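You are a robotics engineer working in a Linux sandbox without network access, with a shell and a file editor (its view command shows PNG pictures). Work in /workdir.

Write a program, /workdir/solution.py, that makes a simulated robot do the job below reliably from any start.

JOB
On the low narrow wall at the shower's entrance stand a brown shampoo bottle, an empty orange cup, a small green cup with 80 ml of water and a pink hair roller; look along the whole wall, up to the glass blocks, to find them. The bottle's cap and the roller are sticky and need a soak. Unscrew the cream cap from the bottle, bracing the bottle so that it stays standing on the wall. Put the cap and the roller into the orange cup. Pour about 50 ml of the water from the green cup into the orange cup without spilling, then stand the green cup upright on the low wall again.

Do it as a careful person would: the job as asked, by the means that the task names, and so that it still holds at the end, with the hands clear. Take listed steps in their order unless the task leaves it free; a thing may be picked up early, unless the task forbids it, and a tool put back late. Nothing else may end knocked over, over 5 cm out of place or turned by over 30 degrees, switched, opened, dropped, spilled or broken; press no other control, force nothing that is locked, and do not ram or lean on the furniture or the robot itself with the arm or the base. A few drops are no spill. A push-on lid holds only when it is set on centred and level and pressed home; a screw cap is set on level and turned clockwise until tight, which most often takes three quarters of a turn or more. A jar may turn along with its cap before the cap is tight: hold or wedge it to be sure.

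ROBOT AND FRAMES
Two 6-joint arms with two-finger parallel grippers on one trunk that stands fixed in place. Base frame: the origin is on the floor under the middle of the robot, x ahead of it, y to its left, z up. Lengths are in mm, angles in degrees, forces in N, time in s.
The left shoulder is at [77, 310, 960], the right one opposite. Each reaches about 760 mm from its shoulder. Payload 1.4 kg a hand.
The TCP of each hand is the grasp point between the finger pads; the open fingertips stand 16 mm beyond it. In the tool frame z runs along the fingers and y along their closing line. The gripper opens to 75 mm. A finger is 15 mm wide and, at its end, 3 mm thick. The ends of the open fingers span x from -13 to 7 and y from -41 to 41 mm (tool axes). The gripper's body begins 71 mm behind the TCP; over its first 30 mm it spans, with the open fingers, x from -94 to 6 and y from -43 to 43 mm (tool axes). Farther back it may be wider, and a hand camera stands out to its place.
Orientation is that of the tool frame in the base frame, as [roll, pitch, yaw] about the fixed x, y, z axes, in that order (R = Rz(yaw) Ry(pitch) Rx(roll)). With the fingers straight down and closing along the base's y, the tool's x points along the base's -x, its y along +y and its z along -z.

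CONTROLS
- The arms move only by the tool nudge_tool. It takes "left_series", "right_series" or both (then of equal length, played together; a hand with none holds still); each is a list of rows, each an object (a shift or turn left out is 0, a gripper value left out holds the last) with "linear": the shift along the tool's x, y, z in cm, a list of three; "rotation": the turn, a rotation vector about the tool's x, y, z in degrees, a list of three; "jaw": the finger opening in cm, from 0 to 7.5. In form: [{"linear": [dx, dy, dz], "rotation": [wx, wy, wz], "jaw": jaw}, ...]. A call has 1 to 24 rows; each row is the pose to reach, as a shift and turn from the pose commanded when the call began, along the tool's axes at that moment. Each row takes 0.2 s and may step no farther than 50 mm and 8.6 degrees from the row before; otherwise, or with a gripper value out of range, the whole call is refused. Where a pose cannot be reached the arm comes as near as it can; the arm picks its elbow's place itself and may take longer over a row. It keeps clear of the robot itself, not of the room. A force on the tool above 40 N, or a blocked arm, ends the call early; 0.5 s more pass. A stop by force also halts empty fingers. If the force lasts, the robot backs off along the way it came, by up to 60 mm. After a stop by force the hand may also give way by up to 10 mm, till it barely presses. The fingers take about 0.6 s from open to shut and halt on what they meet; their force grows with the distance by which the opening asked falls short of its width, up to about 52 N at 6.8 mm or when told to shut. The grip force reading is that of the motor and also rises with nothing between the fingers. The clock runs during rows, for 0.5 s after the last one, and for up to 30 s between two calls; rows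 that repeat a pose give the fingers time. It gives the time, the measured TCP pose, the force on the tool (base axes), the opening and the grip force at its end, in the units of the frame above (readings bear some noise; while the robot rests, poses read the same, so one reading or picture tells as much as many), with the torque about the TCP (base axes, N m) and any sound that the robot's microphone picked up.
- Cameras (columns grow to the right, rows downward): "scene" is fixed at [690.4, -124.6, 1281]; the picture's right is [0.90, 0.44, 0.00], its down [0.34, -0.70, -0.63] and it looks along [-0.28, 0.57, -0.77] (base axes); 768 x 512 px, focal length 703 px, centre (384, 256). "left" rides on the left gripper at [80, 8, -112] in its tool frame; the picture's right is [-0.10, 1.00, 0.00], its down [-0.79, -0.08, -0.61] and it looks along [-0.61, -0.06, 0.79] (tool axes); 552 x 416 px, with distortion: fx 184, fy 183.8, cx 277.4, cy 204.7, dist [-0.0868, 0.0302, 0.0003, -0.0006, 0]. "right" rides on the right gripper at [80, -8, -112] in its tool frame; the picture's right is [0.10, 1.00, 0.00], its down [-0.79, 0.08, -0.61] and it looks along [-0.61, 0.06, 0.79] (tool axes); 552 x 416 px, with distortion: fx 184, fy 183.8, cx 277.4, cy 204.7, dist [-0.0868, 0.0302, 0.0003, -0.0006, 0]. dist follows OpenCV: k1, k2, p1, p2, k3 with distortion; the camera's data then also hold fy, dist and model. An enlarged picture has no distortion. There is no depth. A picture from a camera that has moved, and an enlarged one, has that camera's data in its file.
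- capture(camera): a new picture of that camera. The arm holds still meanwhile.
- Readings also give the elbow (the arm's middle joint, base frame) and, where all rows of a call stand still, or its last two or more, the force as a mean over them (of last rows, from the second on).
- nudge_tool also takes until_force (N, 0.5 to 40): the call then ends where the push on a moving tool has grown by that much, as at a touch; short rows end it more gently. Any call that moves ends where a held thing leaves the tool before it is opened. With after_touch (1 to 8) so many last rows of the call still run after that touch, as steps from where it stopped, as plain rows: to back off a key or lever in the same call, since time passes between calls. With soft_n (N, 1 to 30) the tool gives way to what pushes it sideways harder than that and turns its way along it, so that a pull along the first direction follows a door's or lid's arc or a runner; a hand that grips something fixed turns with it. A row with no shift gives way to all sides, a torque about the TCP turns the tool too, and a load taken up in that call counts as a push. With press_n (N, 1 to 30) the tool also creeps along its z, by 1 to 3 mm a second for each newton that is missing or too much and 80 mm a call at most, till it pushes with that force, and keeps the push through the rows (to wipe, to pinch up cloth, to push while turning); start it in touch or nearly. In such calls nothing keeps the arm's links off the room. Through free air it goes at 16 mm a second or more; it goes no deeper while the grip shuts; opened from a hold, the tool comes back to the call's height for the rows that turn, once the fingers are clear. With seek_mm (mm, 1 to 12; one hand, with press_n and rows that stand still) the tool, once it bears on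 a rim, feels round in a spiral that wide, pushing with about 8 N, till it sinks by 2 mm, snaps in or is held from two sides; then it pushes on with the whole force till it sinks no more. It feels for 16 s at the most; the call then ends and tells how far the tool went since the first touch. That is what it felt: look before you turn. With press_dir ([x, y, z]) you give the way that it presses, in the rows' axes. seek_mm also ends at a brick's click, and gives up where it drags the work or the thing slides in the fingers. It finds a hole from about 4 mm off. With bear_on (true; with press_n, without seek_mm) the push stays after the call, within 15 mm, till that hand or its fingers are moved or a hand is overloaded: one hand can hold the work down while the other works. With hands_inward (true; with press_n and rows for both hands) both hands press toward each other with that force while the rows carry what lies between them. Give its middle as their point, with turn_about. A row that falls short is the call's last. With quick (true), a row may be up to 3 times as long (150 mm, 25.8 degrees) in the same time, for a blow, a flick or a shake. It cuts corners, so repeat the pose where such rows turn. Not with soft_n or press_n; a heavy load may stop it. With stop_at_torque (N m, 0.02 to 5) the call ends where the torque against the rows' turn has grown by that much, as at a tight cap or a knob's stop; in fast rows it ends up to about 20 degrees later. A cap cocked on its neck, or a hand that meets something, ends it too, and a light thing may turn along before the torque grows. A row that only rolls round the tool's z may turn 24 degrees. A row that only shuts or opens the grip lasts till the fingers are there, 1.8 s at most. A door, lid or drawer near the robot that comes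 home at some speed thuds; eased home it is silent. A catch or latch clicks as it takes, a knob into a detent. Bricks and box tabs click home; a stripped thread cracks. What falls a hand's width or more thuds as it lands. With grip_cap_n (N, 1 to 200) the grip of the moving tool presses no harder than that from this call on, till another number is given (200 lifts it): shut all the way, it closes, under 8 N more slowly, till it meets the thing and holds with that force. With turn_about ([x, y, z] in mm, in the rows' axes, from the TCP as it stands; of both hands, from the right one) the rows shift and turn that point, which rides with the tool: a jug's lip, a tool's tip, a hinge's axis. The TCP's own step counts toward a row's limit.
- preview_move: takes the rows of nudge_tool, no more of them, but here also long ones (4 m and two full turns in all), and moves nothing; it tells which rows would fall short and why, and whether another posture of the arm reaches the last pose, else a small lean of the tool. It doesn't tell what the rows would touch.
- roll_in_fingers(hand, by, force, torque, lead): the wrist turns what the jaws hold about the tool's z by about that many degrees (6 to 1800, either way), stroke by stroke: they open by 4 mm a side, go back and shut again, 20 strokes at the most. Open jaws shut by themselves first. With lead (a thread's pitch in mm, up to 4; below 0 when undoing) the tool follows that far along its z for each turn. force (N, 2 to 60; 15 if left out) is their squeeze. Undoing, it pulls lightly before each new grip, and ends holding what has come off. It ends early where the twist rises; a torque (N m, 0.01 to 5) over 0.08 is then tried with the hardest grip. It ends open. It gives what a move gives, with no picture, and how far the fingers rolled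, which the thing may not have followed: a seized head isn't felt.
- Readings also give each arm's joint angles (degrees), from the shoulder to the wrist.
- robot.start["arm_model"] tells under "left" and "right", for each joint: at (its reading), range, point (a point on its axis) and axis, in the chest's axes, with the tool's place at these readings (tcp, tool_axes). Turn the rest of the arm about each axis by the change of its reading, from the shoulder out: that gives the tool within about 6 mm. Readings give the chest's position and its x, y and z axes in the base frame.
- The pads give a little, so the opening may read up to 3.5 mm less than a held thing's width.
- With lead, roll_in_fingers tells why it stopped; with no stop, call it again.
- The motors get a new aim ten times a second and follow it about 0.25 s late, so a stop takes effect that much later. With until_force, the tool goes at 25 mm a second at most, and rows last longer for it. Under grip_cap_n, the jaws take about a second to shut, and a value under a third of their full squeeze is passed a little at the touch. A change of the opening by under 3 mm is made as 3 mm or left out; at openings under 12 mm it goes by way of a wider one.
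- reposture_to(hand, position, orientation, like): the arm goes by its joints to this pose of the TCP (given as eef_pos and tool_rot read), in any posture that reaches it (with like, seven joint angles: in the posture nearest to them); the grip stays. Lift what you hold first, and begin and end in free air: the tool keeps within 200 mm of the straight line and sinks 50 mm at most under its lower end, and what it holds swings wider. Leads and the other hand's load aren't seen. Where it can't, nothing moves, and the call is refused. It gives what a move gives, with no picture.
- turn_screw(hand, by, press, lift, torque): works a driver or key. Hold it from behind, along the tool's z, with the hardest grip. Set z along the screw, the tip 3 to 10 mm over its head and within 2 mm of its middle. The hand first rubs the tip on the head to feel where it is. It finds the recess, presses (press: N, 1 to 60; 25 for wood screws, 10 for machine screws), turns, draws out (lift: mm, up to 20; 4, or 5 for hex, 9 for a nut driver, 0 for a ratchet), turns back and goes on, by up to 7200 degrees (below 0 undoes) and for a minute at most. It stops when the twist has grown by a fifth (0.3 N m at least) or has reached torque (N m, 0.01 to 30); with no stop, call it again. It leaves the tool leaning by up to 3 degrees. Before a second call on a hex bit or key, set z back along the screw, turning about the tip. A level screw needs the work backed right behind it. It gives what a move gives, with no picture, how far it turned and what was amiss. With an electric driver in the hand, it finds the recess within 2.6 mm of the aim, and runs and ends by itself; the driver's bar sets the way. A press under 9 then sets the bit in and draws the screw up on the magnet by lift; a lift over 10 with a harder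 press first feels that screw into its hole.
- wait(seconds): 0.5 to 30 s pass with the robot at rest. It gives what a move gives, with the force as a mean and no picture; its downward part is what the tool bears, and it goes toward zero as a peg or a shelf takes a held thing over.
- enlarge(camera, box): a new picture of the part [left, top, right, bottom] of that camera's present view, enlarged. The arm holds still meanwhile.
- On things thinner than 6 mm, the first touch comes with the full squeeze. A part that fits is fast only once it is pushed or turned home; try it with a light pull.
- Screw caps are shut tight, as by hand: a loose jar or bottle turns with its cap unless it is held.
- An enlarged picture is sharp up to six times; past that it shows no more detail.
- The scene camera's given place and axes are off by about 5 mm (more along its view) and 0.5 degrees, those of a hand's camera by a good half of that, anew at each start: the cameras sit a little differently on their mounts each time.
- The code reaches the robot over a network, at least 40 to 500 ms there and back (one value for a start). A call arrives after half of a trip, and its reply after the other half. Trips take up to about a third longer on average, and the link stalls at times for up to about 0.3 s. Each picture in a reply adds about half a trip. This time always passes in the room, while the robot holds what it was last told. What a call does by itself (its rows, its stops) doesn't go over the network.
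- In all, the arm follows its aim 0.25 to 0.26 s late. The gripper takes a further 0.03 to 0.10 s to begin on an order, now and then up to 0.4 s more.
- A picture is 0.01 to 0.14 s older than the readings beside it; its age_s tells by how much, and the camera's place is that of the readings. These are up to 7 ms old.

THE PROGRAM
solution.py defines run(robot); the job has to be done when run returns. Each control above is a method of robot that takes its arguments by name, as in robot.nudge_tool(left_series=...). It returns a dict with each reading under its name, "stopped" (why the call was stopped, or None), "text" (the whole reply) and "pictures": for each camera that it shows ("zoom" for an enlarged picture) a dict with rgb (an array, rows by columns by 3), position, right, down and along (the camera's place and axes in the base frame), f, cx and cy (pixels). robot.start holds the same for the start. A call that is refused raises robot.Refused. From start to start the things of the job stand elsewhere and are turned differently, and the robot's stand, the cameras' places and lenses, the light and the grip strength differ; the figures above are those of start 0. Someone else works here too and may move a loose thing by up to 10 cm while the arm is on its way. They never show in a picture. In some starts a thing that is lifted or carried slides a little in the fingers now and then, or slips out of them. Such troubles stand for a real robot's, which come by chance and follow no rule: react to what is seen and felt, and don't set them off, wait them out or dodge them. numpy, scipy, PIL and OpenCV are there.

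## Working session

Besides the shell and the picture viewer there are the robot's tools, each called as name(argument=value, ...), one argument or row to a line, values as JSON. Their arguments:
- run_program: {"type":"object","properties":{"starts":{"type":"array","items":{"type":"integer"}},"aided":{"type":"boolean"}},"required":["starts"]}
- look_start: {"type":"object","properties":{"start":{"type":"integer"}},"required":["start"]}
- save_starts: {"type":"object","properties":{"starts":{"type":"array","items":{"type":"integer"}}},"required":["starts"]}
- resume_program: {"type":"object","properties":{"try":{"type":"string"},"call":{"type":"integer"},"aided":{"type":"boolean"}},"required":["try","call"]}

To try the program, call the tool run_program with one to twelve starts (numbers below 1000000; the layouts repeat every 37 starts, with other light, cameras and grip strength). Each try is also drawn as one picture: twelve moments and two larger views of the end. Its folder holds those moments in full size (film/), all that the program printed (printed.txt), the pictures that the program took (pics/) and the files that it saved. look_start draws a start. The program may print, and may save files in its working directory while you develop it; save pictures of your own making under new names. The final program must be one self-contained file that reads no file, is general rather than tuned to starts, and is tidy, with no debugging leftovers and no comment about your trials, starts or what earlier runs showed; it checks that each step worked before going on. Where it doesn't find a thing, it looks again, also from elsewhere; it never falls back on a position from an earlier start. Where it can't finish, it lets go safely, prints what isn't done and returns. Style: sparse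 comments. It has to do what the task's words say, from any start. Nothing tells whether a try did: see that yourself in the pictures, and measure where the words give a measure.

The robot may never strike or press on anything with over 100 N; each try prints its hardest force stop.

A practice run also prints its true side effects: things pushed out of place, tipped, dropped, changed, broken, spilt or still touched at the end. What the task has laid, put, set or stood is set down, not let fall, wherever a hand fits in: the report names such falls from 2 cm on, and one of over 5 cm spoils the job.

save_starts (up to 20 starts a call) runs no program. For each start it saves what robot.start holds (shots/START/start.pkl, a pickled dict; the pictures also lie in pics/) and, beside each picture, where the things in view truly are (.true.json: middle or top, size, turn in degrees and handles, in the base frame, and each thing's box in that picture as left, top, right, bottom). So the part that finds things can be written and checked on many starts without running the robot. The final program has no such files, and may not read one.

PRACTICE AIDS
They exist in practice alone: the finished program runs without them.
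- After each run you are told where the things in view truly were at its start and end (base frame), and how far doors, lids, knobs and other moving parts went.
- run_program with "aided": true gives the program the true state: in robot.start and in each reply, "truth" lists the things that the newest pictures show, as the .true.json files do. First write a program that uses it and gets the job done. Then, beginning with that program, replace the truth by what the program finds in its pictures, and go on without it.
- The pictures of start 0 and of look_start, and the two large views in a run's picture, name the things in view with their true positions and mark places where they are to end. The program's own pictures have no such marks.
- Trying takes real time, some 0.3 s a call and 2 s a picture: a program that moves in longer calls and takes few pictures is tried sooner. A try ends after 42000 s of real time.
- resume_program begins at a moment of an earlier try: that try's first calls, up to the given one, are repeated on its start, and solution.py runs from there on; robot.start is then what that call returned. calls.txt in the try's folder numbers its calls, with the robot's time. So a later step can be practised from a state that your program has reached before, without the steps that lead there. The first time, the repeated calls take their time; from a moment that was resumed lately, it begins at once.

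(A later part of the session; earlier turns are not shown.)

```bash
cd /workdir/dev; cat plan.py
```

```text
HEADINGS = np.arange(0.0, 360, 10)
CAP_FOOT = 164.6
CAP_GRIP = 182.0
HOVER = 6.0
STEEPEN = 0.4
GAP = 11.0
PRESS = 4.5
OVERSHOOT = 6.0

# Least marks to ask of a plan, and what settling for them counts in shifts.
MARGINS = (7, 0), (3.5, 2), (0.5, 6)

# Ways to hold the bottle, the firmest first: pitch, height, and how far the grasp point stays short of its axis.
STANCES = ((10, 95, 14), (10, 110, 20), (15, 95, 20), (20, 80, 20), (15, 110, 22), (20, 95, 24), (15, 122, 27),
           (20, 110, 27), (20, 120, 28), (22, 126, 30), (25, 130, 31), (28, 134, 32))

# Height of the grasp point, open and shut width of the fingers, their force, the mass, and the pitches that suit.
Grip = collections.namedtuple("Grip", "height opening width force mass pitches")
PITCHES = (90, 80, 100, 70, 110, 60, 120, 50, 130, 40, 30)
GRIPS = {"orange": Grip(80, 75, 66, 12, 0.05, PITCHES), "green": Grip(32, 75, 57, 32, 0.1, PITCHES),
         "bottle": Grip(180, 52, 31, 45, 0.28, PITCHES[:-1]),
         "roller": Grip(57, 58, 37, 20, 0.02, (90, 82, 98, 74, 106)), "cap": Grip(21, 50, 31, 20, 0.0, PITCHES[:5])}
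BY_FLAT_SIDES, BY_NARROW_SIDES = Grip(132, 60, 41, 30, 0.28, PITCHES), Grip(136, 75, 68, 30, 0.28, PITCHES)

Grasp = collections.namedtuple("Grasp", "arm grip heading pitch")
Shift = collections.namedtuple("Shift", "mark grasp goal yaw lift turn_at")


def grips(thing, cap_tight, high=False):
    """Ways to take a thing: the grip, its headings, and what counts against it. A high carry wants a deep grasp."""
    ways = [(GRIPS[thing.name], HEADINGS, 0)]
    if thing.name == "green":
        ways += [(GRIPS["green"]._replace(height=height), HEADINGS, drawback) for height, drawback in ((39, 3), (46, 9))]
    if thing.name == "bottle":
        lengthwise = bearing(thing.R[:, 0]) + np.array([0, 180])
        ways = [(GRIPS["bottle"], HEADINGS, 20 * high)] * cap_tight
        for grip, headings, drawback in (BY_FLAT_SIDES, lengthwise, 1), (BY_NARROW_SIDES, lengthwise + 90, 7):
            deep = grip._replace(height=114, pitches=(120, 130, 40, 30))
            ways += [(grip, headings, drawback + 1 + 5 * high), (deep, headings, drawback)]
    return ways


def among(room, *things):
    return supposing(room, things={**room.things, **{thing.name: thing for thing in things}})


def without(room, name):
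    return supposing(room, things={key: thing for key, thing in room.things.items() if key != name})


def alone(arm):
    return supposing(arm.room, arms=[arm])


def holding(thing, arm, grip, heading, pitch):
    return supposing(arm, held=thing.into(thing.p + grip.height * UP, aim(heading, pitch)), opening=grip.width)


def backed(p, R, back, steepen=0.0):
    """A pose on the way in, that far back along the fingers, which there point down by more (degrees per mm)."""
    R = R @ turn([0, steepen * back, 0])
    return p - back * R[..., 2], R


def rate(arm, stages, opening, **spare):
    """Marks for sets of tool poses (p, R), all of which the hand has to take; below 0 they won't do."""
    angles = [arm.solve(np.broadcast_to(p, R.shape[:-1]), R) for p, R in stages]
    marks = np.min([arm.ease(q) for q in angles], 0) - 3
    ease, gap = marks.copy(), np.full(marks.shape, 18.0)
    for q in angles:
        good = marks > 0
        if good.any():
            gap[good] = np.minimum(gap[good], arm.clearance(q[good], opening, **spare) - 3)
            marks[good] = np.minimum(gap[good], 2 * ease[good])
    return np.where(marks > 0, marks + 0.1 * np.minimum(ease, 20), -1)


def rate_grasps(thing, arm, grip, headings, pitch):
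    p, R = thing.p + grip.height * UP, aim(headings, pitch)
    with among(arm.room, thing), supposing(arm, held=None), alone(arm):
        return rate(arm, [backed(p, R, back) for back in (0, 25, 55)] + [(p + 25 * UP, R)], grip.opening,
                    **{thing.name: 14}, wall=8 * (thing.name == "cap"))


def shift_poses(start, shift, yaw, turn_at):
    """Tool poses that shift a thing and turn it about the upright on the given part of the way."""
    t = np.linspace(0, 1, int(max(np.linalg.norm(shift) / 12, abs(yaw) / 5)) + 3)
    turned = ramp(t, *turn_at) * yaw
    return start[0] + t[:, None] * shift, Rotation.from_rotvec(turned[:, None] * UP, degrees=True).as_matrix() @ start[1]


def in_between(room, thing, goal):
    ends = sorted([room.along(thing), room.along(goal)])
    return [other for other in room.things.values() if other.name != thing.name and ends[0] < room.along(other) < ends[1]]


def plan_shift(room, goal, yaws, least):
    """The best way to take a thing to its goal, as low over the wall as may be, turning it by one of the yaws."""
    thing, choices = room.things[goal.name], []
    lift = max([HOVER] + [SIZES[other.name][3] + 28 for other in in_between(room, thing, goal)])
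    for arm, (grip, headings, drawback) in itertools.product(room.arms, grips(thing, room.cap_tight, lift > HOVER)):
        headings, pitches = grid(headings, grip.pitches).T
        first = rate_grasps(thing, arm, grip, headings, pitches)
        headings, pitches, first = (values[first > least] for values in (headings, pitches, first))
        for yaw in yaws if len(first) else ():
            marks = np.minimum(first, rate_grasps(thing.moved(goal.p, yaw), arm, grip, headings + yaw, pitches))
            choices += [Shift(mark - abs(pitch - 90) / 20 - abs(yaw) / 40 - drawback, Grasp(arm, grip, heading, pitch),
                              goal, yaw, lift, None) for mark, heading, pitch in zip(marks, headings, pitches) if mark > least]
    drops = np.arange(0, lift - HOVER, 15)[:, None] * UP
    for choice in sorted(choices, key=lambda choice: -choice.mark)[:25]:
        arm, grip, heading, pitch = choice.grasp
        start = thing.p + (grip.height + lift) * UP, aim(heading, pitch)
        for turn_at in (0, 1), (0.5, 1), (0, 0.5), (0.3, 0.7):
            p, R = shift_poses(start, goal.p - thing.p, choice.yaw, turn_at)
            path = arm.solve(np.vstack([p, p[0] - drops, p[-1] - drops]), np.vstack([R, R[[0, -1]].repeat(len(drops), 0)]))
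            with without(room, thing.name), holding(thing, *choice.grasp), alone(arm):
                gaps = arm.clearance(path, wall=10)
            if arm.ease(path).min() > 2 and gaps.min() > min(3, gaps[0] - 0.5):
                return choice._replace(turn_at=turn_at)
    return None


def make_room(room, site, gaps, before=None, between=GAP):
    """New places that leave gaps on both sides of the site, with so many things toward the wall's free end."""
    others = sorted((thing for thing in room.things.values() if thing.name != site.name), key=room.along)
    if before is None:
        before = sum(room.along(thing) < room.along(room.things[site.name]) for thing in others)
    goals = []
    for side, row, gap in zip((-1, 1), (others[:before][::-1], others[before:]), gaps):
        edge = np.max(side * room.local(surface(site))[:, 0]) + gap
        for thing in row:
            extent = side * (room.local(surface(thing))[:, 0] - room.along(thing))
            u = edge + extent.max()
            if side * room.along(thing) > u - 4:
                break
            if u > (225 if side < 0 else 205):
                return None
            goals.insert(0, thing.moved(room.spot(side * u, -8)))
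            edge = u + extent.max() + between
    return goals


def astray(thing, home):
    return np.linalg.norm(thing.p - home.p) > 41 or abs(wrap(bearing(thing.R[:, 0]) - bearing(home.R[:, 0]))) > 23


def effort(room, homes, goals):
    """What it takes to bring things to the goals, and home again. Lifting one over another counts most."""
    total = 0
    for k, goal in enumerate(goals):
        thing = room.things[goal.name]
        with among(room, *goals[:k]):
            total += 1 + np.linalg.norm(goal.p - thing.p) / 200 + 7 * bool(in_between(room, thing, goal))
        total += astray(goal, homes.get(goal.name, goal))
    return total


def cheapest_first(choices):
    """The (least mark, goals, ...) of choices (effort, goals, ...); small margins count as more effort."""
    distinct = {(np.array([goal.p for goal in choice[1]]).tobytes(), *choice[2:]): choice for choice in choices}
    ranked = [(choice[0] + extra, least, *choice[1:]) for choice in distinct.values() for least, extra in MARGINS]
    return [choice[1:] for choice in sorted(ranked, key=lambda choice: choice[0])]


def plan_shifts(room, goals, yaws, least):
    """Shifts to all the goals, one after the other; yaws are those of the last. None if one can't be done."""
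    shifts = []
    for goal in goals:
        free = {"green": (0, -40, 40, -80, 80), "roller": (0, -40, 40)}.get(goal.name, (0,))
        with among(room, *goals[:len(shifts)]):
            shifts.append(plan_shift(room, goal, (yaws if goal is goals[-1] else None) or free, least))
        if shifts[-1] is None:
            return None
    return shifts


def plan_stroke(turner, bottle, least):
    """Sweep, pitch and first heading of a wide counter-clockwise turn that the hand can give the cap."""
    p, choices = bottle.p + CAP_GRIP * UP, []
    for pitch in 90, 100, 110, 80:
        marks = rate(turner, [backed(p, aim(HEADINGS, pitch), back) for back in (0, 30)], 42, bottle=14)
        runs = np.minimum.accumulate([np.roll(marks, -n) for n in range(13)])
        runs[:3] = 0
        worth = np.where(runs > least, np.arange(13)[:, None] + np.minimum(runs, 8), 0) - abs(pitch - 90) / 8
        steps, first = np.unravel_index(worth.argmax(), worth.shape)
        choices.append((worth.max(), 10 * steps, pitch, HEADINGS[first]))
    return max(choices)[1:]


def brace_pose(bottle, heading, pitch, height, short):
    p = bottle.p + np.multiply.outer(height, UP) - aim(heading, 0)[..., 2] * np.asarray(short)[..., None]
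    return p, aim(heading, pitch)


def plan_brace(holder, turner, bottle, headings, least):
    """A stance for holding the bottle by its flat sides while the other hand turns the cap, or None."""
    choices = np.array([(heading, *stance) for stance in STANCES for heading in headings])
    p, R = brace_pose(bottle, *choices.T)
    with without(holder.room, "bottle"), alone(holder):
        marks = rate(holder, [backed(p, R, back, STEEPEN) for back in (0, 25, 55)], 62)
    q = holder.solve(p, R)
    marks[holder.ease(q + holder.give(PRESS, q)) < 1.5] = -1
    order = np.argsort(np.arange(len(marks)) // len(headings) / 2 - np.minimum(marks, 10))
    for k in order[marks[order] > least][:4]:
        placed = bottle.moved(bottle.p, wrap(choices[k, 0] - bearing(bottle.R[:, 0]), 180))
        with supposing(holder, q=holder.solve(p[k], R[k]), opening=40), among(holder.room, placed):
            if plan_stroke(turner, placed, 3 + least / 2)[0] >= 35 + 5 * least:
                return tuple(choices[k])
    return None


def plan_opening(room, homes, enough):
    """The shifts, as few and short as may be, that let both hands at the bottle; then the holder and its stance."""
    bottle, choices = room.things["bottle"], []
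    for holder, turner in room.arms, room.arms[::-1]:
        heading = bearing(bottle.p - holder.chain.base)
        heading += wrap(bearing(bottle.R[:, 0]) - heading, 180)
        for offsets in [0], [-3, 3], [-6, 6]:
            stance = plan_brace(holder, turner, bottle, heading + np.array(offsets), enough)
            if stance:
                return [], holder, stance
        for u in range(-200, 200, 12):
            offset = (room.spot(u, 10) - holder.chain.base)[:2]
            site = bottle.moved(room.spot(u, 10), wrap(bearing(offset) - bearing(bottle.R[:, 0]), 180))
            for gap, before, between in itertools.product((GAP, 35, 60, 95), range(4), (GAP, 25, 60)):
                goals = make_room(room, site, (gap, GAP), before, between) if 400 < np.linalg.norm(offset) < 690 else None
                if goals is not None:
                    choices.append((effort(room, homes, goals + [site]), goals + [site], u, holder, turner))

    @functools.cache
    def suits(u, holder, turner, least):
        with supposing(room, things={}):
            return stance_at(bottle.moved(room.spot(u, 10)), holder, turner, least)

    def stance_at(site, holder, turner, least):
        return plan_brace(holder, turner, site, bearing(site.p - holder.chain.base) + np.arange(-25, 26, 5), max(least, 2))

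    for least, goals, u, holder, turner in cheapest_first(choices):
        with among(room, *goals):
            stance = suits(u, holder, turner, least) and stance_at(goals[-1], holder, turner, least)
        shifts = stance and plan_shifts(room, goals, [wrap(stance[0] - bearing(bottle.R[:, 0]), 180)], least)
        if shifts:
            return shifts, holder, stance
    raise Trouble("there is no place where both hands get at the bottle")


def plan_return(room, homes, name):
    """Shifts that bring a thing back, as near to its old place and bearing as the hand gets with ease."""
    thing, (u, v, _), choices = room.things[name], room.local(homes[name].p), []
    yaw = wrap(bearing(homes[name].R[:, 0]) - bearing(thing.R[:, 0]))
    before = sum(room.along(other) < u for other in room.things.values() if other is not thing)
    for short, off in itertools.product((0, -15, 15, -26, 26, 35), (0, -10, 10, -19, 19) if name == "bottle" else [0]):
        site = thing.moved(room.spot(u - short, np.clip(v, -6, 6)), yaw + off)
        for goals in make_room(room, site, (GAP, GAP)), make_room(room, site, (GAP, GAP), before):
            if goals is not None and not astray(site, homes[name]):
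                goals.append(site)
                choices.append((effort(room, homes, goals) + abs(short) / 30 + abs(off) / 15, goals, yaw + off))
    for least, goals, yaw in cheapest_first(choices):
        shifts = plan_shifts(room, goals, [yaw], least)
        if shifts:
            return shifts
    return []


def plan_access(room, homes, name, plan):
    """Shifts that take a thing's neighbours far enough off for the plan to be made, and that plan."""
    options = (make_room(room, room.things[name], gaps) for gaps in itertools.product((0, 30, 50, 75), (0, 45, 65, 90)))
    for least, goals in cheapest_first([(effort(room, homes, goals), goals) for goals in options if goals is not None]):
        with among(room, *goals):
            found = plan(least)
        shifts = plan_shifts(room, goals, None, least) if found else None
        if shifts is not None:
            return shifts, found
    raise Trouble(f"no hand gets from the {name} to the orange cup")


def plan_dip(arm, floor, leans):
    """Marks and tool poses that bring the held thing as near to that floor in the orange cup as the fingers fit."""
    cup, opening, heights = arm.room.things["orange"], arm.opening + 6, np.arange(150, 50, -2.0)
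    held, plans = surface(arm.held), []
    points = np.vstack([hand_points(round(opening)), held])
    for lean in leans:
        pitch = np.degrees(np.arctan2(-arm.held.R[2, 2], -arm.held.R[0, 2])) + lean
        R, choices = aim(0, pitch), []
        lowest = heights + (held @ R[2]).min()
        for aside in 0, -3, -6:
            gaps = cup.distance(cup.p + heights[:, None, None] * UP + [aside, 0, 0] + points @ R.T).min(1)
            k = max(np.argmin(np.r_[(gaps > 2.5) & (lowest > floor), False]) - 1, 0)
            choices.append((lowest[k] - aside / 4, aside, heights[k], max(112 - lowest[k], 40)))
        fall, aside, height, rise = min(choices)
        p, R = cup.p + height * UP + aside * aim(HEADINGS, 0)[..., 2], aim(HEADINGS, pitch)
        with without(arm.room, cup.name), alone(arm):
            marks = rate(arm, [(p + k * rise * UP, R) for k in (0, 0.5, 1)], opening)
        worth = np.minimum(marks, 10) - (fall - floor) / 4 - abs(lean) / 1.5
        plans += [(worth[k], p[k], R[k], rise) for k in np.flatnonzero(marks > 0)]
    return plans


def water(level, tilt=0.0):
    """Millilitres in the green cup under a level that, with the cup tilted, meets its lowest side at that height."""
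    z = np.arange(3.5, 60, 0.25)
    radius = 21.6 + 0.085 * z
    reach = 21.6 + 0.085 * level - (level - z) / np.tan(np.radians(tilt + 1e-6))
    angle = 2 * np.arccos(np.clip(reach / radius, -1, 1))
    return np.sum(radius ** 2 * (angle - np.sin(angle))) / 8000


def tilt_to_keep(volume):
    return next((tilt for tilt in np.arange(0, 76, 0.25) if water(60, tilt) <= volume), 76.0)


def pour_tilts(first, last):
    """Row by row, a brisk tip past the last tilt and back; a slow stream would run down the cup's outside."""
    peak = last + OVERSHOOT
    down = np.r_[np.arange(first + 6, peak - 15, 7), peak + np.arange(-12, 1, 2)]
    down = np.minimum(down, first + 7 * np.arange(1, len(down) + 1))
    return np.r_[down, np.arange(down[-1] - 6, first, -7), first]


def pour_poses(held, cup, R, toward, tilts):
    """Tool poses that tip the held cup from upright (R) with its lip just over the other cup's rim."""
    lip = held.p + 60 * held.R[:, 2] + 29.9 * toward @ R
    inset = np.interp(tilts, (0, 27, 45, 70), (-8, 17, 24, 28))
    slope = np.radians(tilts + 5)
    rise = np.maximum((inset * np.cos(slope) + 5) / np.sin(slope), np.interp(tilts, (0, 60), (20, 4)))
    turns = Rotation.from_rotvec(tilts[:, None] * np.cross(UP, toward), degrees=True).as_matrix() @ R
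    return cup.p + (95 + np.minimum(rise, 68))[:, None] * UP + (inset - 34)[:, None] * toward - turns @ lip, turns


def nearest_grasp(marks, heading, least):
    marks = np.where(marks > least, np.minimum(marks, 12) - np.abs(wrap(HEADINGS - heading)) / 40, -99)
    return marks.max(), HEADINGS[marks.argmax()]


def plan_pour(room, tilt, least):
    """The grasp on the green cup, the heading for pouring, and 0 to tip the cup ahead or 180 to tip it back."""
    green, cup, choices = room.things["green"], room.things["orange"], []
    tilts = np.linspace(0, tilt + OVERSHOOT + 2, 7)
    for arm, (grip, _, drawback), pitch in itertools.product(room.arms, grips(green, False), PITCHES):
        first = rate_grasps(green, arm, grip, HEADINGS, pitch)
        for way in (0, 180) if first.max() > least else ():
            with without(room, "green"), holding(green, arm, grip, 0, pitch), alone(arm):
                poses = [pour_poses(arm.held, cup, aim(heading, pitch), aim(heading + way, 0)[:, 2], tilts)
                         for heading in HEADINGS]
                marks = rate(arm, zip(*(np.swapaxes(part, 0, 1) for part in zip(*poses))), None, orange=10)
            for k in np.flatnonzero(marks > least):
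                mark, heading = nearest_grasp(first, HEADINGS[k], least)
                choices.append((mark + min(marks[k], 12) - drawback, Grasp(arm, grip, heading, pitch), HEADINGS[k], way))
    return max(choices, key=lambda choice: choice[0])[1:] if choices else None


def plan_drop(room, name, floor, least):
    """A grasp on a thing with which it can be lowered into the orange cup, or None."""
    thing, grip, choices = room.things[name], GRIPS[name], []
    for arm, pitch in itertools.product(room.arms, grip.pitches):
        first = rate_grasps(thing, arm, grip, HEADINGS, pitch)
        if first.max() > least:
            with without(room, name), holding(thing, arm, grip, 0, pitch):
                dips = plan_dip(arm, floor, [0])
            for dip, _, R, _ in dips:
                mark, heading = nearest_grasp(first, bearing(R[:, 1]) - 90, least)
                choices.append((mark + dip, Grasp(arm, grip, heading, pitch)))
    return max(choices, key=lambda choice: choice[0])[1] if choices else None


def plan_stand(arm, near, R, opening):
    """Marks, feet and tool axes for standing the held thing on a free part of the wall, if may be near that place."""
    u, yaws = grid(np.arange(-220, 201, 10), np.arange(-180, 180, 15)).T
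    feet = arm.room.spot(u, -3)
    R = Rotation.from_rotvec(yaws[:, None] * UP, degrees=True).as_matrix() @ arm.upright_at(near, R)[1]
    p = feet - R @ arm.held.p
    with alone(arm):
        marks = rate(arm, [(p + height * UP, R) for height in (HOVER, 25)], None, wall=10)
        with supposing(arm, held=None):
            marks = np.minimum(marks, rate(arm, [backed(p, R, back) for back in (0, 25, 55)], opening))
    worth = np.minimum(marks, 10) - np.linalg.norm(feet - near, axis=1) / 15 - np.abs(yaws) / 40
    return worth[marks > 0], feet[marks > 0], R[marks > 0]
```

```bash
cd /workdir/dev; sed -n 1,250p job.py
```

```text
PULL, THREAD = 4.0, 3.0
PORTION = 50.0


class Job:
    def __init__(self, robot):
        self.robot, self.room = robot, Room(robot)
        self.arms = self.left, self.right = [Arm(robot, self.room, side) for side in ("left", "right")]
        self.homes, self.full, self.upset, self.missed = {}, None, False, set()

    def other(self, arm):
        return self.right if arm is self.left else self.left

    def highest_first(self):
        return sorted(self.arms, key=lambda arm: -arm.place()[0][2])

    def park(self, arm, beside=None):
        """Take an arm away from the wall, the scene camera's sight of it, and the other arm at the angles beside."""
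        def gaps(q):
            with supposing(self.other(arm), q=self.other(arm).q if beside is None else beside):
                return arm.clearance(q, thin=4)

        if arm.parked and (beside is None or gaps(arm.q) > 30):
            return
        outward = 1 if arm is self.left else -1
        swing, reach, height, pitch, roll = grid(
            np.arange(-50, 41, 15), (170, 220, 270), (880, 950, 1020), (90, 60), (-60, 0, 60)).T
        p = np.c_[arm.chain.base[:2] + reach[:, None] * aim(outward * swing, 0)[:, :2, 2], height]
        goals = arm.solve(p, aim(outward * swing, pitch, roll))
        good = (arm.ease(goals) > 5) & (self.room.local(p)[:, 0] < WALL_END - 60)
        goals, swing = goals[good], swing[good]
        X, radii = arm.cloud(goals, thin=6)
        wall = self.room.spot(*grid(np.arange(-250, 250, 30), [0], (0, 100, 190)).T)
        sight = cKDTree(np.linspace(wall, self.room.eye.p, 30).reshape(-1, 3)).query(X)[0] - radii
        work = box_distance(self.room.local(X), (-330, -110, 0), (WALL_END, 110, 420)) - radii
        gap = np.minimum(arm.clearance(goals, thin=4), gaps(goals))
        arm.travel(goals, 3 * np.minimum(gap, 55) + np.minimum(sight.min(1), 60) + np.minimum(work.min(1), 80)
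                   + np.minimum(swing, 0) - np.abs(goals - arm.q).sum(1) / 20)
        arm.parked = True

    def park_both(self):
        for arm in self.highest_first():
            self.park(arm)

    def view_from_above(self, arm, u, unlike=()):
        """Bring the hand's camera over that part of the wall, in a posture unlike the given ones."""
        self.park(self.other(arm))
        target = self.room.spot(u, 0, 60)
        along, across, height, heading, pitch, roll = grid(
            (-60, 0, 60), (0, 50), (250, 290), (-40, -20, 0, 20, 40), (50, 70, 90), (-50, 0, 50)).T
        R = aim(bearing(target - arm.chain.base) + heading, pitch, roll)
        p = self.room.spot(u + along, across, height)
        goals = arm.solve(p, R)
        sight = unit(target - p - R @ CAMERA)[:, None] @ R @ [-0.2, 0, 0.98]
        good = (arm.ease(goals) > 6) & (sight[:, 0] > 0.85)
        goals, sight = goals[good], sight[good, 0]
        marks = np.minimum(arm.clearance(goals, thin=4) - 2 * arm.vagueness(), 30) + 100 * sight
        for q in unlike:
            marks += np.minimum(np.abs(goals - q).sum(1), 150) / 8
        arm.travel(goals, marks)

    def peer_into(self, name, slant):
        """Close views into a cup from the hands' cameras, that many degrees off its axis."""
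        heading, pitch, height = grid(HEADINGS, np.array([88, 100, 110]) - slant, (260, 300)).T
        eye = self.room.things[name].p + height[:, None] * (UP - np.tan(np.radians(slant)) * aim(heading, 0)[..., 2])
        R = aim(heading, pitch)
        for arm in sorted(self.arms, key=lambda arm: arm.parked):
            goals = arm.solve(eye - R @ CAMERA, R)
            self.park(self.other(arm))
            goals = goals[arm.ease(goals) > 3]
            gaps = arm.clearance(goals, thin=2) if len(goals) else np.zeros(0)
            if (gaps > 12).any():
                arm.travel(goals[gaps > 12], (np.minimum(gaps, 30) - np.abs(goals - arm.q).sum(1) / 8)[gaps > 12])
                yield arm.closeup(surface(self.room.things[name]))

    def get_bearings(self, arm):
        """Let an arm find out how it sits, by looking at the things from a few postures."""
        places = sorted(map(self.room.along, self.room.things.values()),
                        key=lambda u: np.linalg.norm(self.room.spot(u) - arm.chain.base))
        postures = []
        for u in np.resize(np.minimum(places[:2], 60), 4):
            self.view_from_above(arm, u, postures)
            postures.append(arm.q)
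            arm.calibrate()
            matches = arm.look()[1]
            if len(postures) > 1 and sum(map(sound, matches.values())) > 1:
                return
        raise Trouble(f"the {arm.side} hand's camera does not make out the things")

    def survey(self, names):
        """Look with the scene camera. Where someone has moved a thing, its home moves with it."""
        before, seen, moved = dict(self.room.things), self.room.survey(names), []
        for name in sorted(seen & before.keys()):
            old, new = before[name], self.room.things[name]
            distance = np.linalg.norm(new.p - old.p)
            moved += [name] if distance > 8 else []
            if distance > 20 and name in self.homes:
                self.homes[name] = self.homes[name].moved(self.homes[name].p + new.p - old.p,
                                                          bearing(new.R[:, 0]) - bearing(old.R[:, 0]))
        return seen, moved

    def watch(self):
        seen, moved = self.survey(list(self.room.things))
        if moved:
            raise Trouble(f"moved: {', '.join(moved)}")
        return seen

    def look_at(self, arm, name):
        """Look with a hand's camera. A thing that should show and doesn't has to be found anew first."""
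        match = arm.look()[1][name]
        if not sound(match) and match.total > 40 and name not in self.missed and name not in self.watch():
            self.missed.add(name)
            raise Trouble(f"the {name} does not show where it was")

    def look_for(self, arm, names):
        """Look with a hand's camera, also for things that don't show where they were; returns those that are seen."""
        view, matches = arm.look()
        seen = {name for name, match in matches.items() if sound(match)}
        for name in sorted(set(names) - seen):
            thing = self.room.search(view, name)
            if thing:
                self.room.things[name] = thing
                seen.add(name)
        return seen

    def find(self, names):
        """Make sure where things stand: by the scene camera, and failing that by the hands' cameras."""
        self.park_both()
        missing = set(names) - self.survey(names)[0]
        for u, arm in itertools.product((60, -60, 130, -170), self.arms):
            if missing and not arm.held and np.linalg.norm((self.room.spot(u) - arm.chain.base)[:2]) < 650:
                try:
                    self.view_from_above(arm, u)
                except NoWay:
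                    continue
                missing -= self.look_for(arm, missing)
        if missing:
            raise Trouble(f"not found: {', '.join(missing)}")

    def stand_off(self, arm, p, R, height=205):
        """Angles for waiting over a pose, if may be with the whole hand above the tallest thing."""
        goals = arm.solve(p + np.arange(0, 200, 15)[:, None] * UP, np.tile(R, (14, 1, 1)))
        goals = goals[:max(1, np.argmin(np.r_[arm.ease(goals) > 1, False]))]
        lowest = self.room.local(arm.cloud(goals, thin=4)[0])[..., 2].min(1)
        return goals[np.argmax(np.minimum(lowest, height) + 3 * np.minimum(arm.clearance(goals, thin=2), 25))]

    def reach(self, arm, name, offset, R, opening, steepen=0.0):
        """Bring the open fingers round a thing, with their grasp point at that offset from its foot."""
        planned = self.room.things[name].p
        goal = lambda back: backed(self.room.things[name].p + offset, R, back, steepen)
        arm.jaw(opening)
        arm.travel(self.stand_off(arm, *goal(55)))
        self.watch()
        arm.look()
        arm.travel(arm.solve(*goal(55)), pace=18)
        self.watch()
        for back in 55, 25, 0:
            arm.way_out = opening, 55 - back, steepen
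            arm.line(*goal(back), within=1.5 if back else 1)
            self.look_at(arm, name)
            if np.linalg.norm(self.room.things[name].p - planned) > 9:
                raise Trouble(f"the {name} is not where it was")
        arm.line(*goal(0), within=1)
        arm.empty_droop = arm.droop

    def let_go(self, arm, opening):
        arm.held, arm.load = None, 0.0
        arm.jaw(opening)
        arm.droop = np.zeros(6)

    def withdraw(self, arm):
        """Open the fingers and draw them back the way they came."""
        opening, depth, steepen = arm.way_out
        arm.relax()
        self.let_go(arm, opening)
        path = arm.straight(arm.place(), backed(*arm.place(), depth, steepen))
        path = path[:max(2, np.argmin(np.r_[arm.ease(path) > -2, False]))]
        if not arm.allowed(path):
            self.park(self.other(arm))
        arm.way_out = None
        arm.follow(path, 10)

    def pick(self, name, grasp):
        arm, grip, heading, pitch = grasp
        self.park(self.other(arm), arm.solve(self.room.things[name].p + grip.height * UP, aim(heading, pitch)))
        self.reach(arm, name, grip.height * UP, aim(heading, pitch), grip.opening)
        if abs(arm.jaw(0, grip.force) - grip.width + 1) > 5:
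            raise Trouble(f"the fingers did not close on the {name} as they should")
        arm.held, arm.load, arm.width = self.room.things.pop(name).into(*arm.place()), grip.mass, arm.opening
        arm.held.p[1] = 0
        self.room.sighted.pop(name, None)
        arm.rise(HOVER, pace=3, within=1.5)
        arm.look()

    def put_down(self, arm):
        """Note the held thing as standing on the wall right under where it is."""
        thing = arm.held.out_of(*arm.place())
        self.room.things[thing.name] = Thing(thing.name, np.r_[thing.p[:2], WALL_HEIGHT],
                                             turn(bearing(thing.R[:, 0]) * UP), thing.parts)
        arm.held = None
        return thing.name

    def set_down(self, arm, foot, R):
        """Stand the held thing on the wall from just above, and draw the hand back."""
        try:
            for _ in range(2):
                arm.look()
                arm.line(*arm.upright_at(foot + HOVER * UP, R), pace=8, within=1.5)
            arm.line(*arm.upright_at(foot + 2 * UP, R), pace=3, within=1.5)
            arm.line(*arm.upright_at(foot - 2 * UP, R), pace=3)
        except Landed:
            if not arm.over_wall():
                raise
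        name = self.put_down(arm)
        self.withdraw(arm)
        match = arm.look()[1][name]
        if name not in self.room.survey([name]) and not sound(match):
            raise Trouble(f"the {name} does not show where it was set down")

    def stand(self, arm, near, R):
        """Carry the held thing to a free part of the wall and set it down."""
        marks, feet, turns = plan_stand(arm, near, R, arm.way_out[0])
        k = arm.travel(arm.solve(feet + 20 * UP - turns @ arm.held.p, turns), marks, pace=12)
        self.watch()
        self.set_down(arm, feet[k], turns[k])

    def shift(self, shifts):
        for _, grasp, goal, yaw, lift, turn_at in shifts:
            arm = grasp.arm
            self.pick(goal.name, grasp)
            if lift > HOVER:
                arm.rise(lift - HOVER)
            way = (goal.p - arm.held.out_of(*arm.place()).p) * [1, 1, 0]
            arm.sweep(*shift_poses(arm.place(), way, yaw, turn_at), pace=10)
            self.set_down(arm, goal.p, aim(grasp.heading + yaw, grasp.pitch))

    def put_back(self, name):
        if astray(self.room.things[name], self.homes[name]):
            self.shift(plan_return(self.room, self.homes, name))

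    def brace(self, holder, stance):
        bottle = self.room.things["bottle"]
        p, R = brace_pose(bottle, *stance)
        self.park(self.other(holder), holder.solve(p, R))
        self.reach(holder, "bottle", p - bottle.p, R, 62, STEEPEN)
        if not 30 < holder.jaw(0, 30) < 47:
            raise Trouble("the fingers did not close on the bottle's flat sides")
        order = holder.chain.inverse(*holder.order)
        push = next((force for force in (PRESS, 3.5, 2.5) if holder.ease(order + holder.give(force)) > 2.5), 1.5)
        holder.strain(holder.give(push))
```

```bash
cd /workdir/dev; sed -n 251,490p job.py
```

```text
    def comes_away(self, turner, holder):
        """Try the cap with a light pull, and if it yields, with as much again."""
        height = lambda: turner.place()[0][2] - holder.place()[0][2]
        low, pull = height(), turner.give(-PULL)
        free_rise = turner.place(turner.q + pull)[0][2] - turner.place()[0][2]
        for pulls, share in (1, 0.25), (2, 0.8):
            turner.strain(pull)
            if height() - low < share * free_rise:
                turner.strain(-pulls * pull)
                return False
        return True

    def unscrew(self, turner, holder):
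        """Turn the cap stroke by stroke till it comes away."""
        sweep, pitch, first = plan_stroke(turner, self.room.things["bottle"], 0.5)
        if sweep < 20:
            raise Trouble("there is no room to turn the cap")
        self.reach(turner, "bottle", CAP_GRIP * UP, aim(first, pitch), 44)
        for turned in range(sweep, 1100, sweep):
            if abs(turner.jaw(0, 40) - 30) > 4:
                raise Trouble("the fingers did not close on the cap")
            self.room.cap_tight, turner.width = False, turner.opening
            cap = Thing("cap", turner.place()[0] - (CAP_GRIP - CAP_FOOT) * UP).into(*turner.place())
            for part in np.array_split(np.arange(sweep // 5), sweep // 55 + 1):
                turner.sweep(*shift_poses(turner.place(), len(part) * THREAD / 72 * UP, 5 * len(part), (0, 1)), pace=20)
            if self.comes_away(turner, holder) and turner.grips():
                turner.held, self.room.things["bottle"].parts = cap, SHAPES["bottle"][:1]
                return
            self.let_go(turner, 42)
            grasp = lambda: self.room.things["bottle"].p + (CAP_GRIP + THREAD * min(turned / 360, 1)) * UP
            turner.sweep(np.tile(grasp(), (13, 1)), aim(first + np.linspace(sweep, 0, 13), pitch), pace=25)
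            turner.look()
            turner.line(grasp(), aim(first, pitch), within=1.2)
        raise Trouble("the cap does not come off")

    def open_bottle(self):
        for enough in 4, 0.3, 0.3:
            shifts, holder, stance = plan_opening(self.room, self.homes, enough)
            if not shifts:
                break
            self.shift(shifts)
        turner = self.other(holder)
        self.brace(holder, stance)
        self.unscrew(turner, holder)
        turner.travel(self.stand_off(turner, *turner.place(), 270), pace=15)
        turner.look()
        self.withdraw(holder)

    def put_in(self, arm, floor):
        """Lower what the hand holds into the orange cup, as deep as the fingers fit, and let it go."""
        self.park(self.other(arm))
        self.watch()
        cup = self.room.things["orange"]
        plans = plan_dip(arm, floor, (0, -5, 5, -10, 10, -20, 20, -30, 30))
        goals = np.array([arm.solve(p + rise * UP, R) for _, p, R, rise in plans]).reshape(-1, 6)
        marks = np.array([plan[0] for plan in plans]) - np.abs(goals - arm.q).sum(1) / 100
        _, p, R, rise = plans[arm.travel(goals, marks)]
        self.watch()
        for k in 1, 0.5, 0:
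            self.look_at(arm, "orange")
            with contextlib.nullcontext() if k else contextlib.suppress(Landed):
                arm.line(p + self.room.things["orange"].p - cup.p + k * rise * UP, R, pace=8, within=1)
        self.let_go(arm, arm.opening + 6)
        arm.way_out = None
        arm.rise(rise)

    def in_cup(self, name):
        return any(shows_inside(view, self.room.things["orange"], name) for view in self.peer_into("orange", 0))

    def soak(self, name, floor):
        """Get a thing into the orange cup, onto what lies there up to that height, and see that it is in."""
        arm = next((arm for arm in self.arms if arm.held), None)
        if not arm:
            if name not in self.room.things:
                if self.in_cup(name):
                    return
                self.find([name])
            shifts, grasp = plan_access(self.room, self.homes, name, functools.partial(plan_drop, self.room, name, floor))
            self.shift(shifts)
            self.pick(name, grasp)
            arm = grasp.arm
        self.put_in(arm, floor)
        if not self.in_cup(name):
            raise Trouble(f"the {name} does not show in the orange cup")

    def soak_cap(self):
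        if len(self.room.things["bottle"].parts) > 1:
            self.open_bottle()
        self.soak("cap", 2)

    def soak_roller(self):
        self.put_back("bottle")
        self.soak("roller", 33)

    def measure(self):
        """Millilitres in the green cup."""
        self.find(["green", "orange"])
        from_afar = self.room.scene(self.room.eye.frame(surface(self.room.things["green"])))
        for view in itertools.chain([from_afar], self.peer_into("green", 28)):
            known = self.room.things["green"]
            cup, match = refit(view, known, standing(known, 10), self.room.things.values(), (8, 5, 3, 2, 1, 1))
            level = sound(match) and waterline(view, cup)
            if level:
                return water(level)
        raise Trouble("the water in the green cup does not show")

    def tip(self, volume, keep):
        """Pour from the green cup, which holds that volume, all but what it is to keep, and stand it down again."""
        first, last = tilt_to_keep(volume) - 11, tilt_to_keep(keep)
        shifts, (grasp, heading, way) = plan_access(self.room, self.homes, "green",
                                                    functools.partial(plan_pour, self.room, last))
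        self.shift(shifts)
        arm, place = grasp.arm, self.room.things["green"].p
        self.pick("green", grasp)

        def poses(tilts):
            R = arm.upright_at(place, aim(heading, grasp.pitch))[1]
            return pour_poses(arm.held, self.room.things["orange"], R, aim(heading + way, 0)[:, 2], np.array(tilts))

        arm.travel(arm.solve(*poses([0]))[0], pace=12)
        self.watch()
        self.look_at(arm, "orange")
        arm.sweep(*poses(np.linspace(0, first, 12)), pace=10)
        self.watch()
        for _ in range(4):
            self.look_at(arm, "orange")
            p, R = (part[0] for part in poses([first]))
            settled = sound(arm.held_match) and np.linalg.norm(p - arm.place()[0]) < 4
            arm.line(p, R, within=1)
            if settled:
                break
        else:
            raise Trouble("it does not show how the green cup lies in the fingers")
        path = arm.solve(*poses(pour_tilts(first, last)))
        if not arm.allowed(path):
            raise Trouble("the hand can't tip the green cup far enough")
        arm.send(path)
        arm.sweep(*poses(np.linspace(first, 0, 12)), pace=10)
        arm.look()
        self.stand(arm, place, aim(grasp.heading, grasp.pitch))

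    def pour(self):
        for _ in range(3):
            volume = self.measure()
            self.full = self.full or volume
            if self.full - volume > PORTION - 6:
                return
            self.tip(volume, self.full - PORTION)
        raise Trouble("too little water has gone into the orange cup")

    def start(self):
        if self.room.R is None and not self.room.locate_wall():
            for arm in self.arms:
                arm.rise(60)
            raise Trouble("the wall is not in sight")
        self.room.survey(STANDING)
        for arm in self.right, self.left:
            arm.calibrate()
            arm.look()
            self.park(arm)
        self.room.things, self.room.sighted = {}, {}
        self.room.locate_wall()
        self.find(STANDING)
        for arm in self.right, self.left:
            self.get_bearings(arm)
        self.homes = {name: self.room.things[name] for name in ("bottle", "orange")}

    def tidy(self):
        self.empty_hands()
        for name in self.homes:
            self.put_back(name)
        self.find([*self.homes, "green"])
        if any(astray(self.room.things[name], home) for name, home in self.homes.items()):
            raise Trouble("the bottle or the orange cup is out of its place")

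    def empty_hands(self, keep=None):
        for arm in self.highest_first():
            if arm.held and not arm.grips():
                if arm.over_wall():
                    self.put_down(arm)
                else:
                    self.let_go(arm, 60)
                    arm.way_out = None
            if arm.way_out and not arm.held:
                self.withdraw(arm)
        for arm in self.arms:
            if arm.held and arm.held.name != keep:
                p, R = arm.place()
                foot, level = np.r_[arm.held.out_of(p, R).p[:2], WALL_HEIGHT], arm.upright_at(p, R)[1]
                if arm.over_wall():
                    self.set_down(arm, foot, level)
                else:
                    arm.line(p + 30 * UP * (np.linalg.norm(turn_of(level @ R.T)) > 10), level, pace=20)
                    self.look_for(arm, self.missed & self.room.things.keys())
                    self.stand(arm, foot, level)

    def recover(self):
        """Get the hands off the things, empty but for the cap, and see where everything stands now."""
        reply = self.robot.wait(seconds=1)
        for arm in self.arms:
            arm.read(reply)
        if self.homes:
            self.survey(list(self.room.things))
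            self.empty_hands(keep="cap")
            self.find(sorted({*self.room.things, *self.homes, "green"}))
        self.upset = False

    def attempt(self, step):
        """Do a step; after a mishap put things right and try again. Returns whether it worked."""
        for _ in range(6):
            try:
                if self.upset:
                    self.recover()
                step()
                self.missed.clear()
                return True
            except Exception as trouble:
                self.upset = True
                print(f"{type(trouble).__name__}: {trouble}")
        return False

    def leave(self):
        """Take the hands away, whatever has become of the job."""
        if self.room.R is not None:
            self.empty_hands()
            self.park_both()


def run(robot):
    job = Job(robot)
    steps = {"find the things": job.start, "unscrew the cap and put it into the orange cup": job.soak_cap,
             "put the roller into the orange cup": job.soak_roller, "pour the water and stand the green cup down": job.pour}
    undone = list(itertools.dropwhile(lambda name: job.attempt(steps[name]), steps))
    if job.homes and not job.attempt(job.tidy):
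        undone.append("put the bottle and the orange cup back")
    job.homes.clear()
    if not job.attempt(job.leave):
        undone.append("take the hands away")
    print("Not done: " + "; ".join(undone) if undone else "Done.")
```

```bash
cd /workdir/dev; cat spy.py e8.py t_ck.py t_all.py t_elb.py; cat e21.py; ls /workdir/runs/055_start88 /workdir/runs/055_start88/film
```

```text
import pickle, time, traceback, sys
np.set_printoptions(precision=1, suppress=True, linewidth=200)
NM={'green':'dosing cup','roller':'heated roller','orange':'rinsing cup','bottle':'shampoo bottle','cap':'shampoo bottle cap'}
class Spy:
    def __init__(s,robot):
        s.r=robot; s.start=robot.start; s.Refused=robot.Refused; s.log=[]; s.truth={}; s.note(robot.start); s.t=0
    def note(s,o):
        for t in o.get('truth',[]) or []: s.truth[t['name']]=t
        if 't' in o: s.t=o['t']
    def __getattr__(s,name):
        def call(**kw):
            o=getattr(s.r,name)(**kw); s.note(o)
            e=dict(o)
            if e.get('pictures'): e['pictures']={k:{**p,'rgb':cv2.imencode('.png',p['rgb'])[1]} for k,p in e['pictures'].items()}
            s.log.append((name,kw,e))
            if o.get('stopped') or 'short' in o.get('text','') or 'sound' in o.get('text','') or 'heard' in o.get('text',''): print('  !!',len(s.log),name,o.get('stopped'),[l for l in o['text'].split('\n') if 'short' in l or 'sound' in l or 'heard' in l])
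            return o
        return call
    def T(s,k):
        t=s.truth.get(NM[k]); return t and f"{k}{[int(x) for x in t['centre']]} y{t['yaw']:.0f} t{t['tilt']}"+''.join(f' {a}={b}' for a,b in t.items() if a not in('name','centre','size','yaw','tilt','foot_top_z'))
    def save(s): pickle.dump((s.start,s.log),open('log.pkl','wb')); pickle.dump(VIEWS,open('views.pkl','wb'))
def trace(cls,name,show):
    f=getattr(cls,name)
    def g(self,*a,**k):
        t=time.process_time(); o=f(self,*a,**k); print(f'[{len(SPY.log)} {SPY.t:.0f}s cpu{time.process_time()-t:.1f}] {getattr(self,"side","")[:1]} {name}',show(self,o,*a,**k)); return o
    setattr(cls,name,g)
def _look(self,o):
    return (f'held {self.held_match.share:.2f}/{self.held_match.hits} {self.held.p} {self.held.R[:,2]*57.3} ' if self.held else '')+' '.join(f'{k[0]}{m.share:.2f}/{m.hits}' for k,m in o[1].items())+f' vague {self.vagueness():.1f}'
def overlay(self,view):
    VIEWS.append((len(SPY.log),view.p,view.R,np.packbits(view.free>0.5),[(t.name,t.p,t.R,len(t.parts)) for t in list(self.room.things.values())+([self.held.out_of(*self.place())] if self.held else [])]))
VIEWS=[]
_l=Arm.look
def look(self):
    a=self.place(); b={k:t.p for k,t in self.room.things.items()}; o=_l(self)
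    overlay(self,o[0]); print(f'[{len(SPY.log)} {SPY.t:.0f}s] {self.side[0]} look',_look(self,o),'jump',difference(self.place(),a),'things',' '.join(f'{np.linalg.norm(t.p-b[k]):.1f}' for k,t in self.room.things.items())); return o
Arm.look=look
import builtins
_OUT=open('trace.txt','w')
def print(*a,**k): builtins.print(*a,file=_OUT,flush=True)
trace(Arm,'calibrate',lambda s,o:(s.mount,round(s.mount_match,2)))
trace(Arm,'travel',lambda s,o,goal,*a,**k:f'q {goal[o].round()} err {np.round(s.q-goal[o],2).tolist()}')
trace(Arm,'line',lambda s,o,p,R,**k:f'{p} miss {difference(s.place(),(p,R))}')
_s=Arm.send
def send(self,goals):
    _s(self,goals); m=self.place()[0]-self.place(goals[-1])[0]
    if np.linalg.norm(m)>11 and sys._getframe(1).f_code.co_name=='follow': print(f'[{len(SPY.log)}] MISS',m)
Arm.send=send
trace(Arm,'relax',lambda s,o:f'by {sys._getframe(2).f_code.co_name}')
trace(Arm,'back_off',lambda s,o:s.place()[0])
trace(Arm,'anchor',lambda s,o:f'adrift {s.adrift}')
trace(Arm,'jaw',lambda s,o,*a:f'{a} {o}')
trace(Job,'survey',lambda s,o,names:f'unseen {set(names)-o[0] or ""} moved {o[1] or ""}')
def spied(body):
    def run(robot):
        global SPY
        SPY=Spy(robot)
        try: body(SPY)
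        except Exception: print(traceback.format_exc()); builtins.print(traceback.format_exc()[-500:])
        finally: SPY.save()
    return run
import io,os
class _P(pickle.Pickler):
    def persistent_id(s,o):
        if isinstance(o,Spy): return 'robot'
        if isinstance(o,type) and o.__module__==__name__: return o.__name__
class _U(pickle.Unpickler):
    def persistent_load(s,i): return SPY if i=='robot' else globals()[i]
def checkpoint(job):
    with supposing(job.room.eye,maps={},rgb=None,hsv=None,raw=None,near=None): _P(open(f'ck{BASE+len(SPY.log)}.pkl','wb')).dump(job)
BASE=0
def restore(run,call):
    global BASE
    BASE=call; SPY.log+=[]; return _U(open(f'/workdir/runs/{run}/ck{call}.pkl','rb')).load()
def _ck(name):
    f=getattr(Job,name)
    def g(self,*a,**k):
        o=f(self,*a,**k); checkpoint(self); print(f'CK {BASE+len(SPY.log)} after {name}'); return o
    setattr(Job,name,g)
for _n in 'start','pick','set_down','put_in','open_bottle','brace': _ck(_n)
G=lambda g:f'{g.arm.side[0]}{g.grip.width}h{g.grip.height}/{g.heading:.0f}/{g.pitch:.0f}'
trace(Job,'pick',lambda s,o,n,g:f'{n} {G(g)} {SPY.T(n)}')
trace(Job,'set_down',lambda s,o,*a:' '.join(str(SPY.T(n)) for n in s.room.things))
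trace(Job,'brace',lambda s,o,h,st:f'{np.round(st)} {SPY.T("bottle")}')
trace(Job,'comes_away',lambda s,o,t,h:f'{o} {t.opening} {SPY.T("bottle")} {SPY.T("cap")}')
trace(Job,'in_cup',lambda s,o,n:f'{n} {o} {SPY.T(n)}')
trace(Job,'measure',lambda s,o:builtins.print(f'ml {o:.1f}') or f'{o:.1f}')
trace(Job,'recover',lambda s,o:' '.join(str(SPY.T(n)) for n in s.room.things))
_p=print
def print(*a,**k):
    _p(*a)
    if sys.exception() and not isinstance(sys.exception(),Trouble): _p(traceback.format_exc())
    if a and (sys.exception() or str(a[0]).startswith(('Done','Not done'))): builtins.print(len(SPY.log),*[str(x)[:110] for x in a])
run=spied(run)
import sys,os
os.chdir('/tmp/replay'); __name__='solution'
exec(open('/workdir/solution.py').read()); print=builtins.print
class R0: start={}; Refused=Exception
SPY=Spy(R0)
from mock import *
G=lambda g:f'{g.arm.side[0]}{g.grip.width}h{g.grip.height}/{g.heading:.0f}/{g.pitch:.0f}'
def show(room,s):
    t=room.things[s.goal.name]
    print(f' {t.name[0]}{room.along(t):.0f}>{room.along(s.goal):.0f} {G(s.grasp)}'+(f' LIFT' if s.lift>6 else '')+f' m{s.mark:.0f}',end=';')
    room.things[t.name]=t.moved(s.goal.p,s.yaw)
def back(k):
    if astray(room.things[k],homes[k]):
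        for s in plan_return(room,homes,k): show(room,s)
for i in (map(int,sys.argv[1:]) if sys.argv[1:] else range(37)):
    room,L,Rr=world(i,0); homes={k:room.things[k] for k in('bottle','orange')}; t0=time.time()
    print(i,end='')
    try:
        shifts,holder,stance=plan_opening(room,homes,4)
        for s in shifts: show(room,s)
        print(' BRACE',holder.side[0],*np.round(stance[:3]).astype(int),'!'*len(plan_opening(room,homes,0.3)[0]),end='')
        b=room.things['bottle']; b.parts=b.parts[:1]; room.cap_tight=False; turner=L if holder is Rr else Rr
        with supposing(turner,held=Thing('cap',[0,0,17.4],aim(0,90).T),opening=30):
            if not plan_dip(turner,2,(0,-10,10,-20,-30)): print(' NODIP',end='')
        back('bottle')
        shifts,g=plan_access(room,homes,'roller',lambda least:plan_drop(room,'roller',23,least))
        for s in shifts: show(room,s)
        print(' ROL',G(g),end=''); del room.things['roller']
        shifts,(g,*r)=plan_access(room,homes,'green',lambda least:plan_pour(room,69,least))
        for s in shifts: show(room,s)
        print(' POUR',G(g),*map(int,r),end=''); back('orange'); back('bottle')
        print(f' {time.time()-t0:.0f}s',flush=True)
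    except Trouble as e: print(' TROUBLE',e,f'{time.time()-t0:.1f}s',flush=True)
exec(open('t_ck.py').read())
import glob
allv=[]
for f in sorted(glob.glob('/workdir/runs/055*/log.pkl'))+['/workdir/runs/053_start70/log.pkl']:
    run=f.split('/')[-2]
    s,log=pickle.load(open(f,'rb'))
    class Rb: start=s; Refused=Exception
    room=Room(Rb); arms={k:Arm(Rb,room,k) for k in('left','right')}; shut={'left':False,'right':False}
    for i,(n,kw,o) in enumerate(log,1):
        if n=='reposture_to':
            arms[kw['hand']].order=np.array(kw['position']),Rotation.from_euler('xyz',kw['orientation'],degrees=True).as_matrix()
        if n!='nudge_tool': continue
        for side,arm in arms.items():
            arm.read(o)
            if o['stopped']: arm.order=arm.chain.forward(arm.q)[:2]; continue
            if side+'_series' not in kw: continue
            if 'out of reach' in o['text']: arm.order=arm.chain.forward(arm.q)[:2]; continue
            r=kw[side+'_series'][-1]; P,R=arm.order; arm.order=P+R@np.array(r.get('linear',[0,0,0]))*10,R@turn(r.get('rotation',[0,0,0]))
            if 'jaw' in r: shut[side]=r['jaw']==0; continue
            qo=arm.chain.inverse(*arm.order); gap=qo-arm.q
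            allv.append((run,i,side,shut[side],arm.opening,arm.q,gap,np.linalg.norm(o[side+'_contact_force'])))
    del log
print('crook',arm.chain.crook,arm.chain.low)
pickle.dump(allv,open('/tmp/elb.pkl','wb'))
E=np.array([[v[5][2],v[5][1],*v[6][1:3],v[7],v[3]] for v in allv])
for lo,hi in itertools.pairwise([20,28,31,34,37,40,45,50,60,80,180]):
    for sh in 0,1:
        m=(E[:,0]>lo)&(E[:,0]<=hi)&(E[:,5]==sh)
        if m.any(): print(lo,hi,'shut' if sh else 'open',m.sum(),'gap sh',np.percentile(E[m,2],[0,5,50,95,100]),'el',np.percentile(E[m,3],[0,5,50,95,100]),'F',np.percentile(E[m,4],[50,95,100]))
last=None
for v in allv:
    if v[5][2]<40:
        if (v[0],v[2])!=last or v[1]-li>12: print(f'\n{v[0]} {v[1]} {v[2]} w{v[4]:.0f} sh{v[5][1]:.0f}:',end='')
        last=(v[0],v[2]); li=v[1]; print(f' {v[5][2]:.0f}/{v[6][1]:.1f}',end='')
def body(robot):
    global BASE
    job=restore('053_start70',236); arm=job.right; BASE=239
    _,log=pickle.load(open('/workdir/runs/053_start70/log.pkl','rb'))
    for n,kw,o in log[236:239]:
        r=kw['right_series'][-1]; P,R=arm.order; arm.order=P+R@np.array(r['linear'])*10,R@turn(r['rotation'])
    for a in job.arms: a.read(robot.start)
    print('pressing',arm.pressing(),SPY.T('bottle'))
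    p,R=arm.place(); foot=np.r_[arm.held.out_of(p,R).p[:2],440]
    job.set_down(arm,foot,R)
    print(job.attempt(job.soak_cap))
run=spied(body)
/workdir/runs/055_start88:
calls.txt
ck104.pkl
ck176.pkl
ck194.pkl
ck227.pkl
ck247.pkl
ck272.pkl
ck293.pkl
ck331.pkl
ck35.pkl
ck366.pkl
ck64.pkl
ck79.pkl
film
film.png
log.pkl
pics
printed.txt
solution.py
trace.txt
views.pkl

/workdir/runs/055_start88/film:
00_0s.png
01_18s.png
02_54s.png
03_87s.png
04_123s.png
05_155s.png
06_219s.png
07_273s.png
08_378s.png
09_468s.png
10_614s.png
11_661s.png
```

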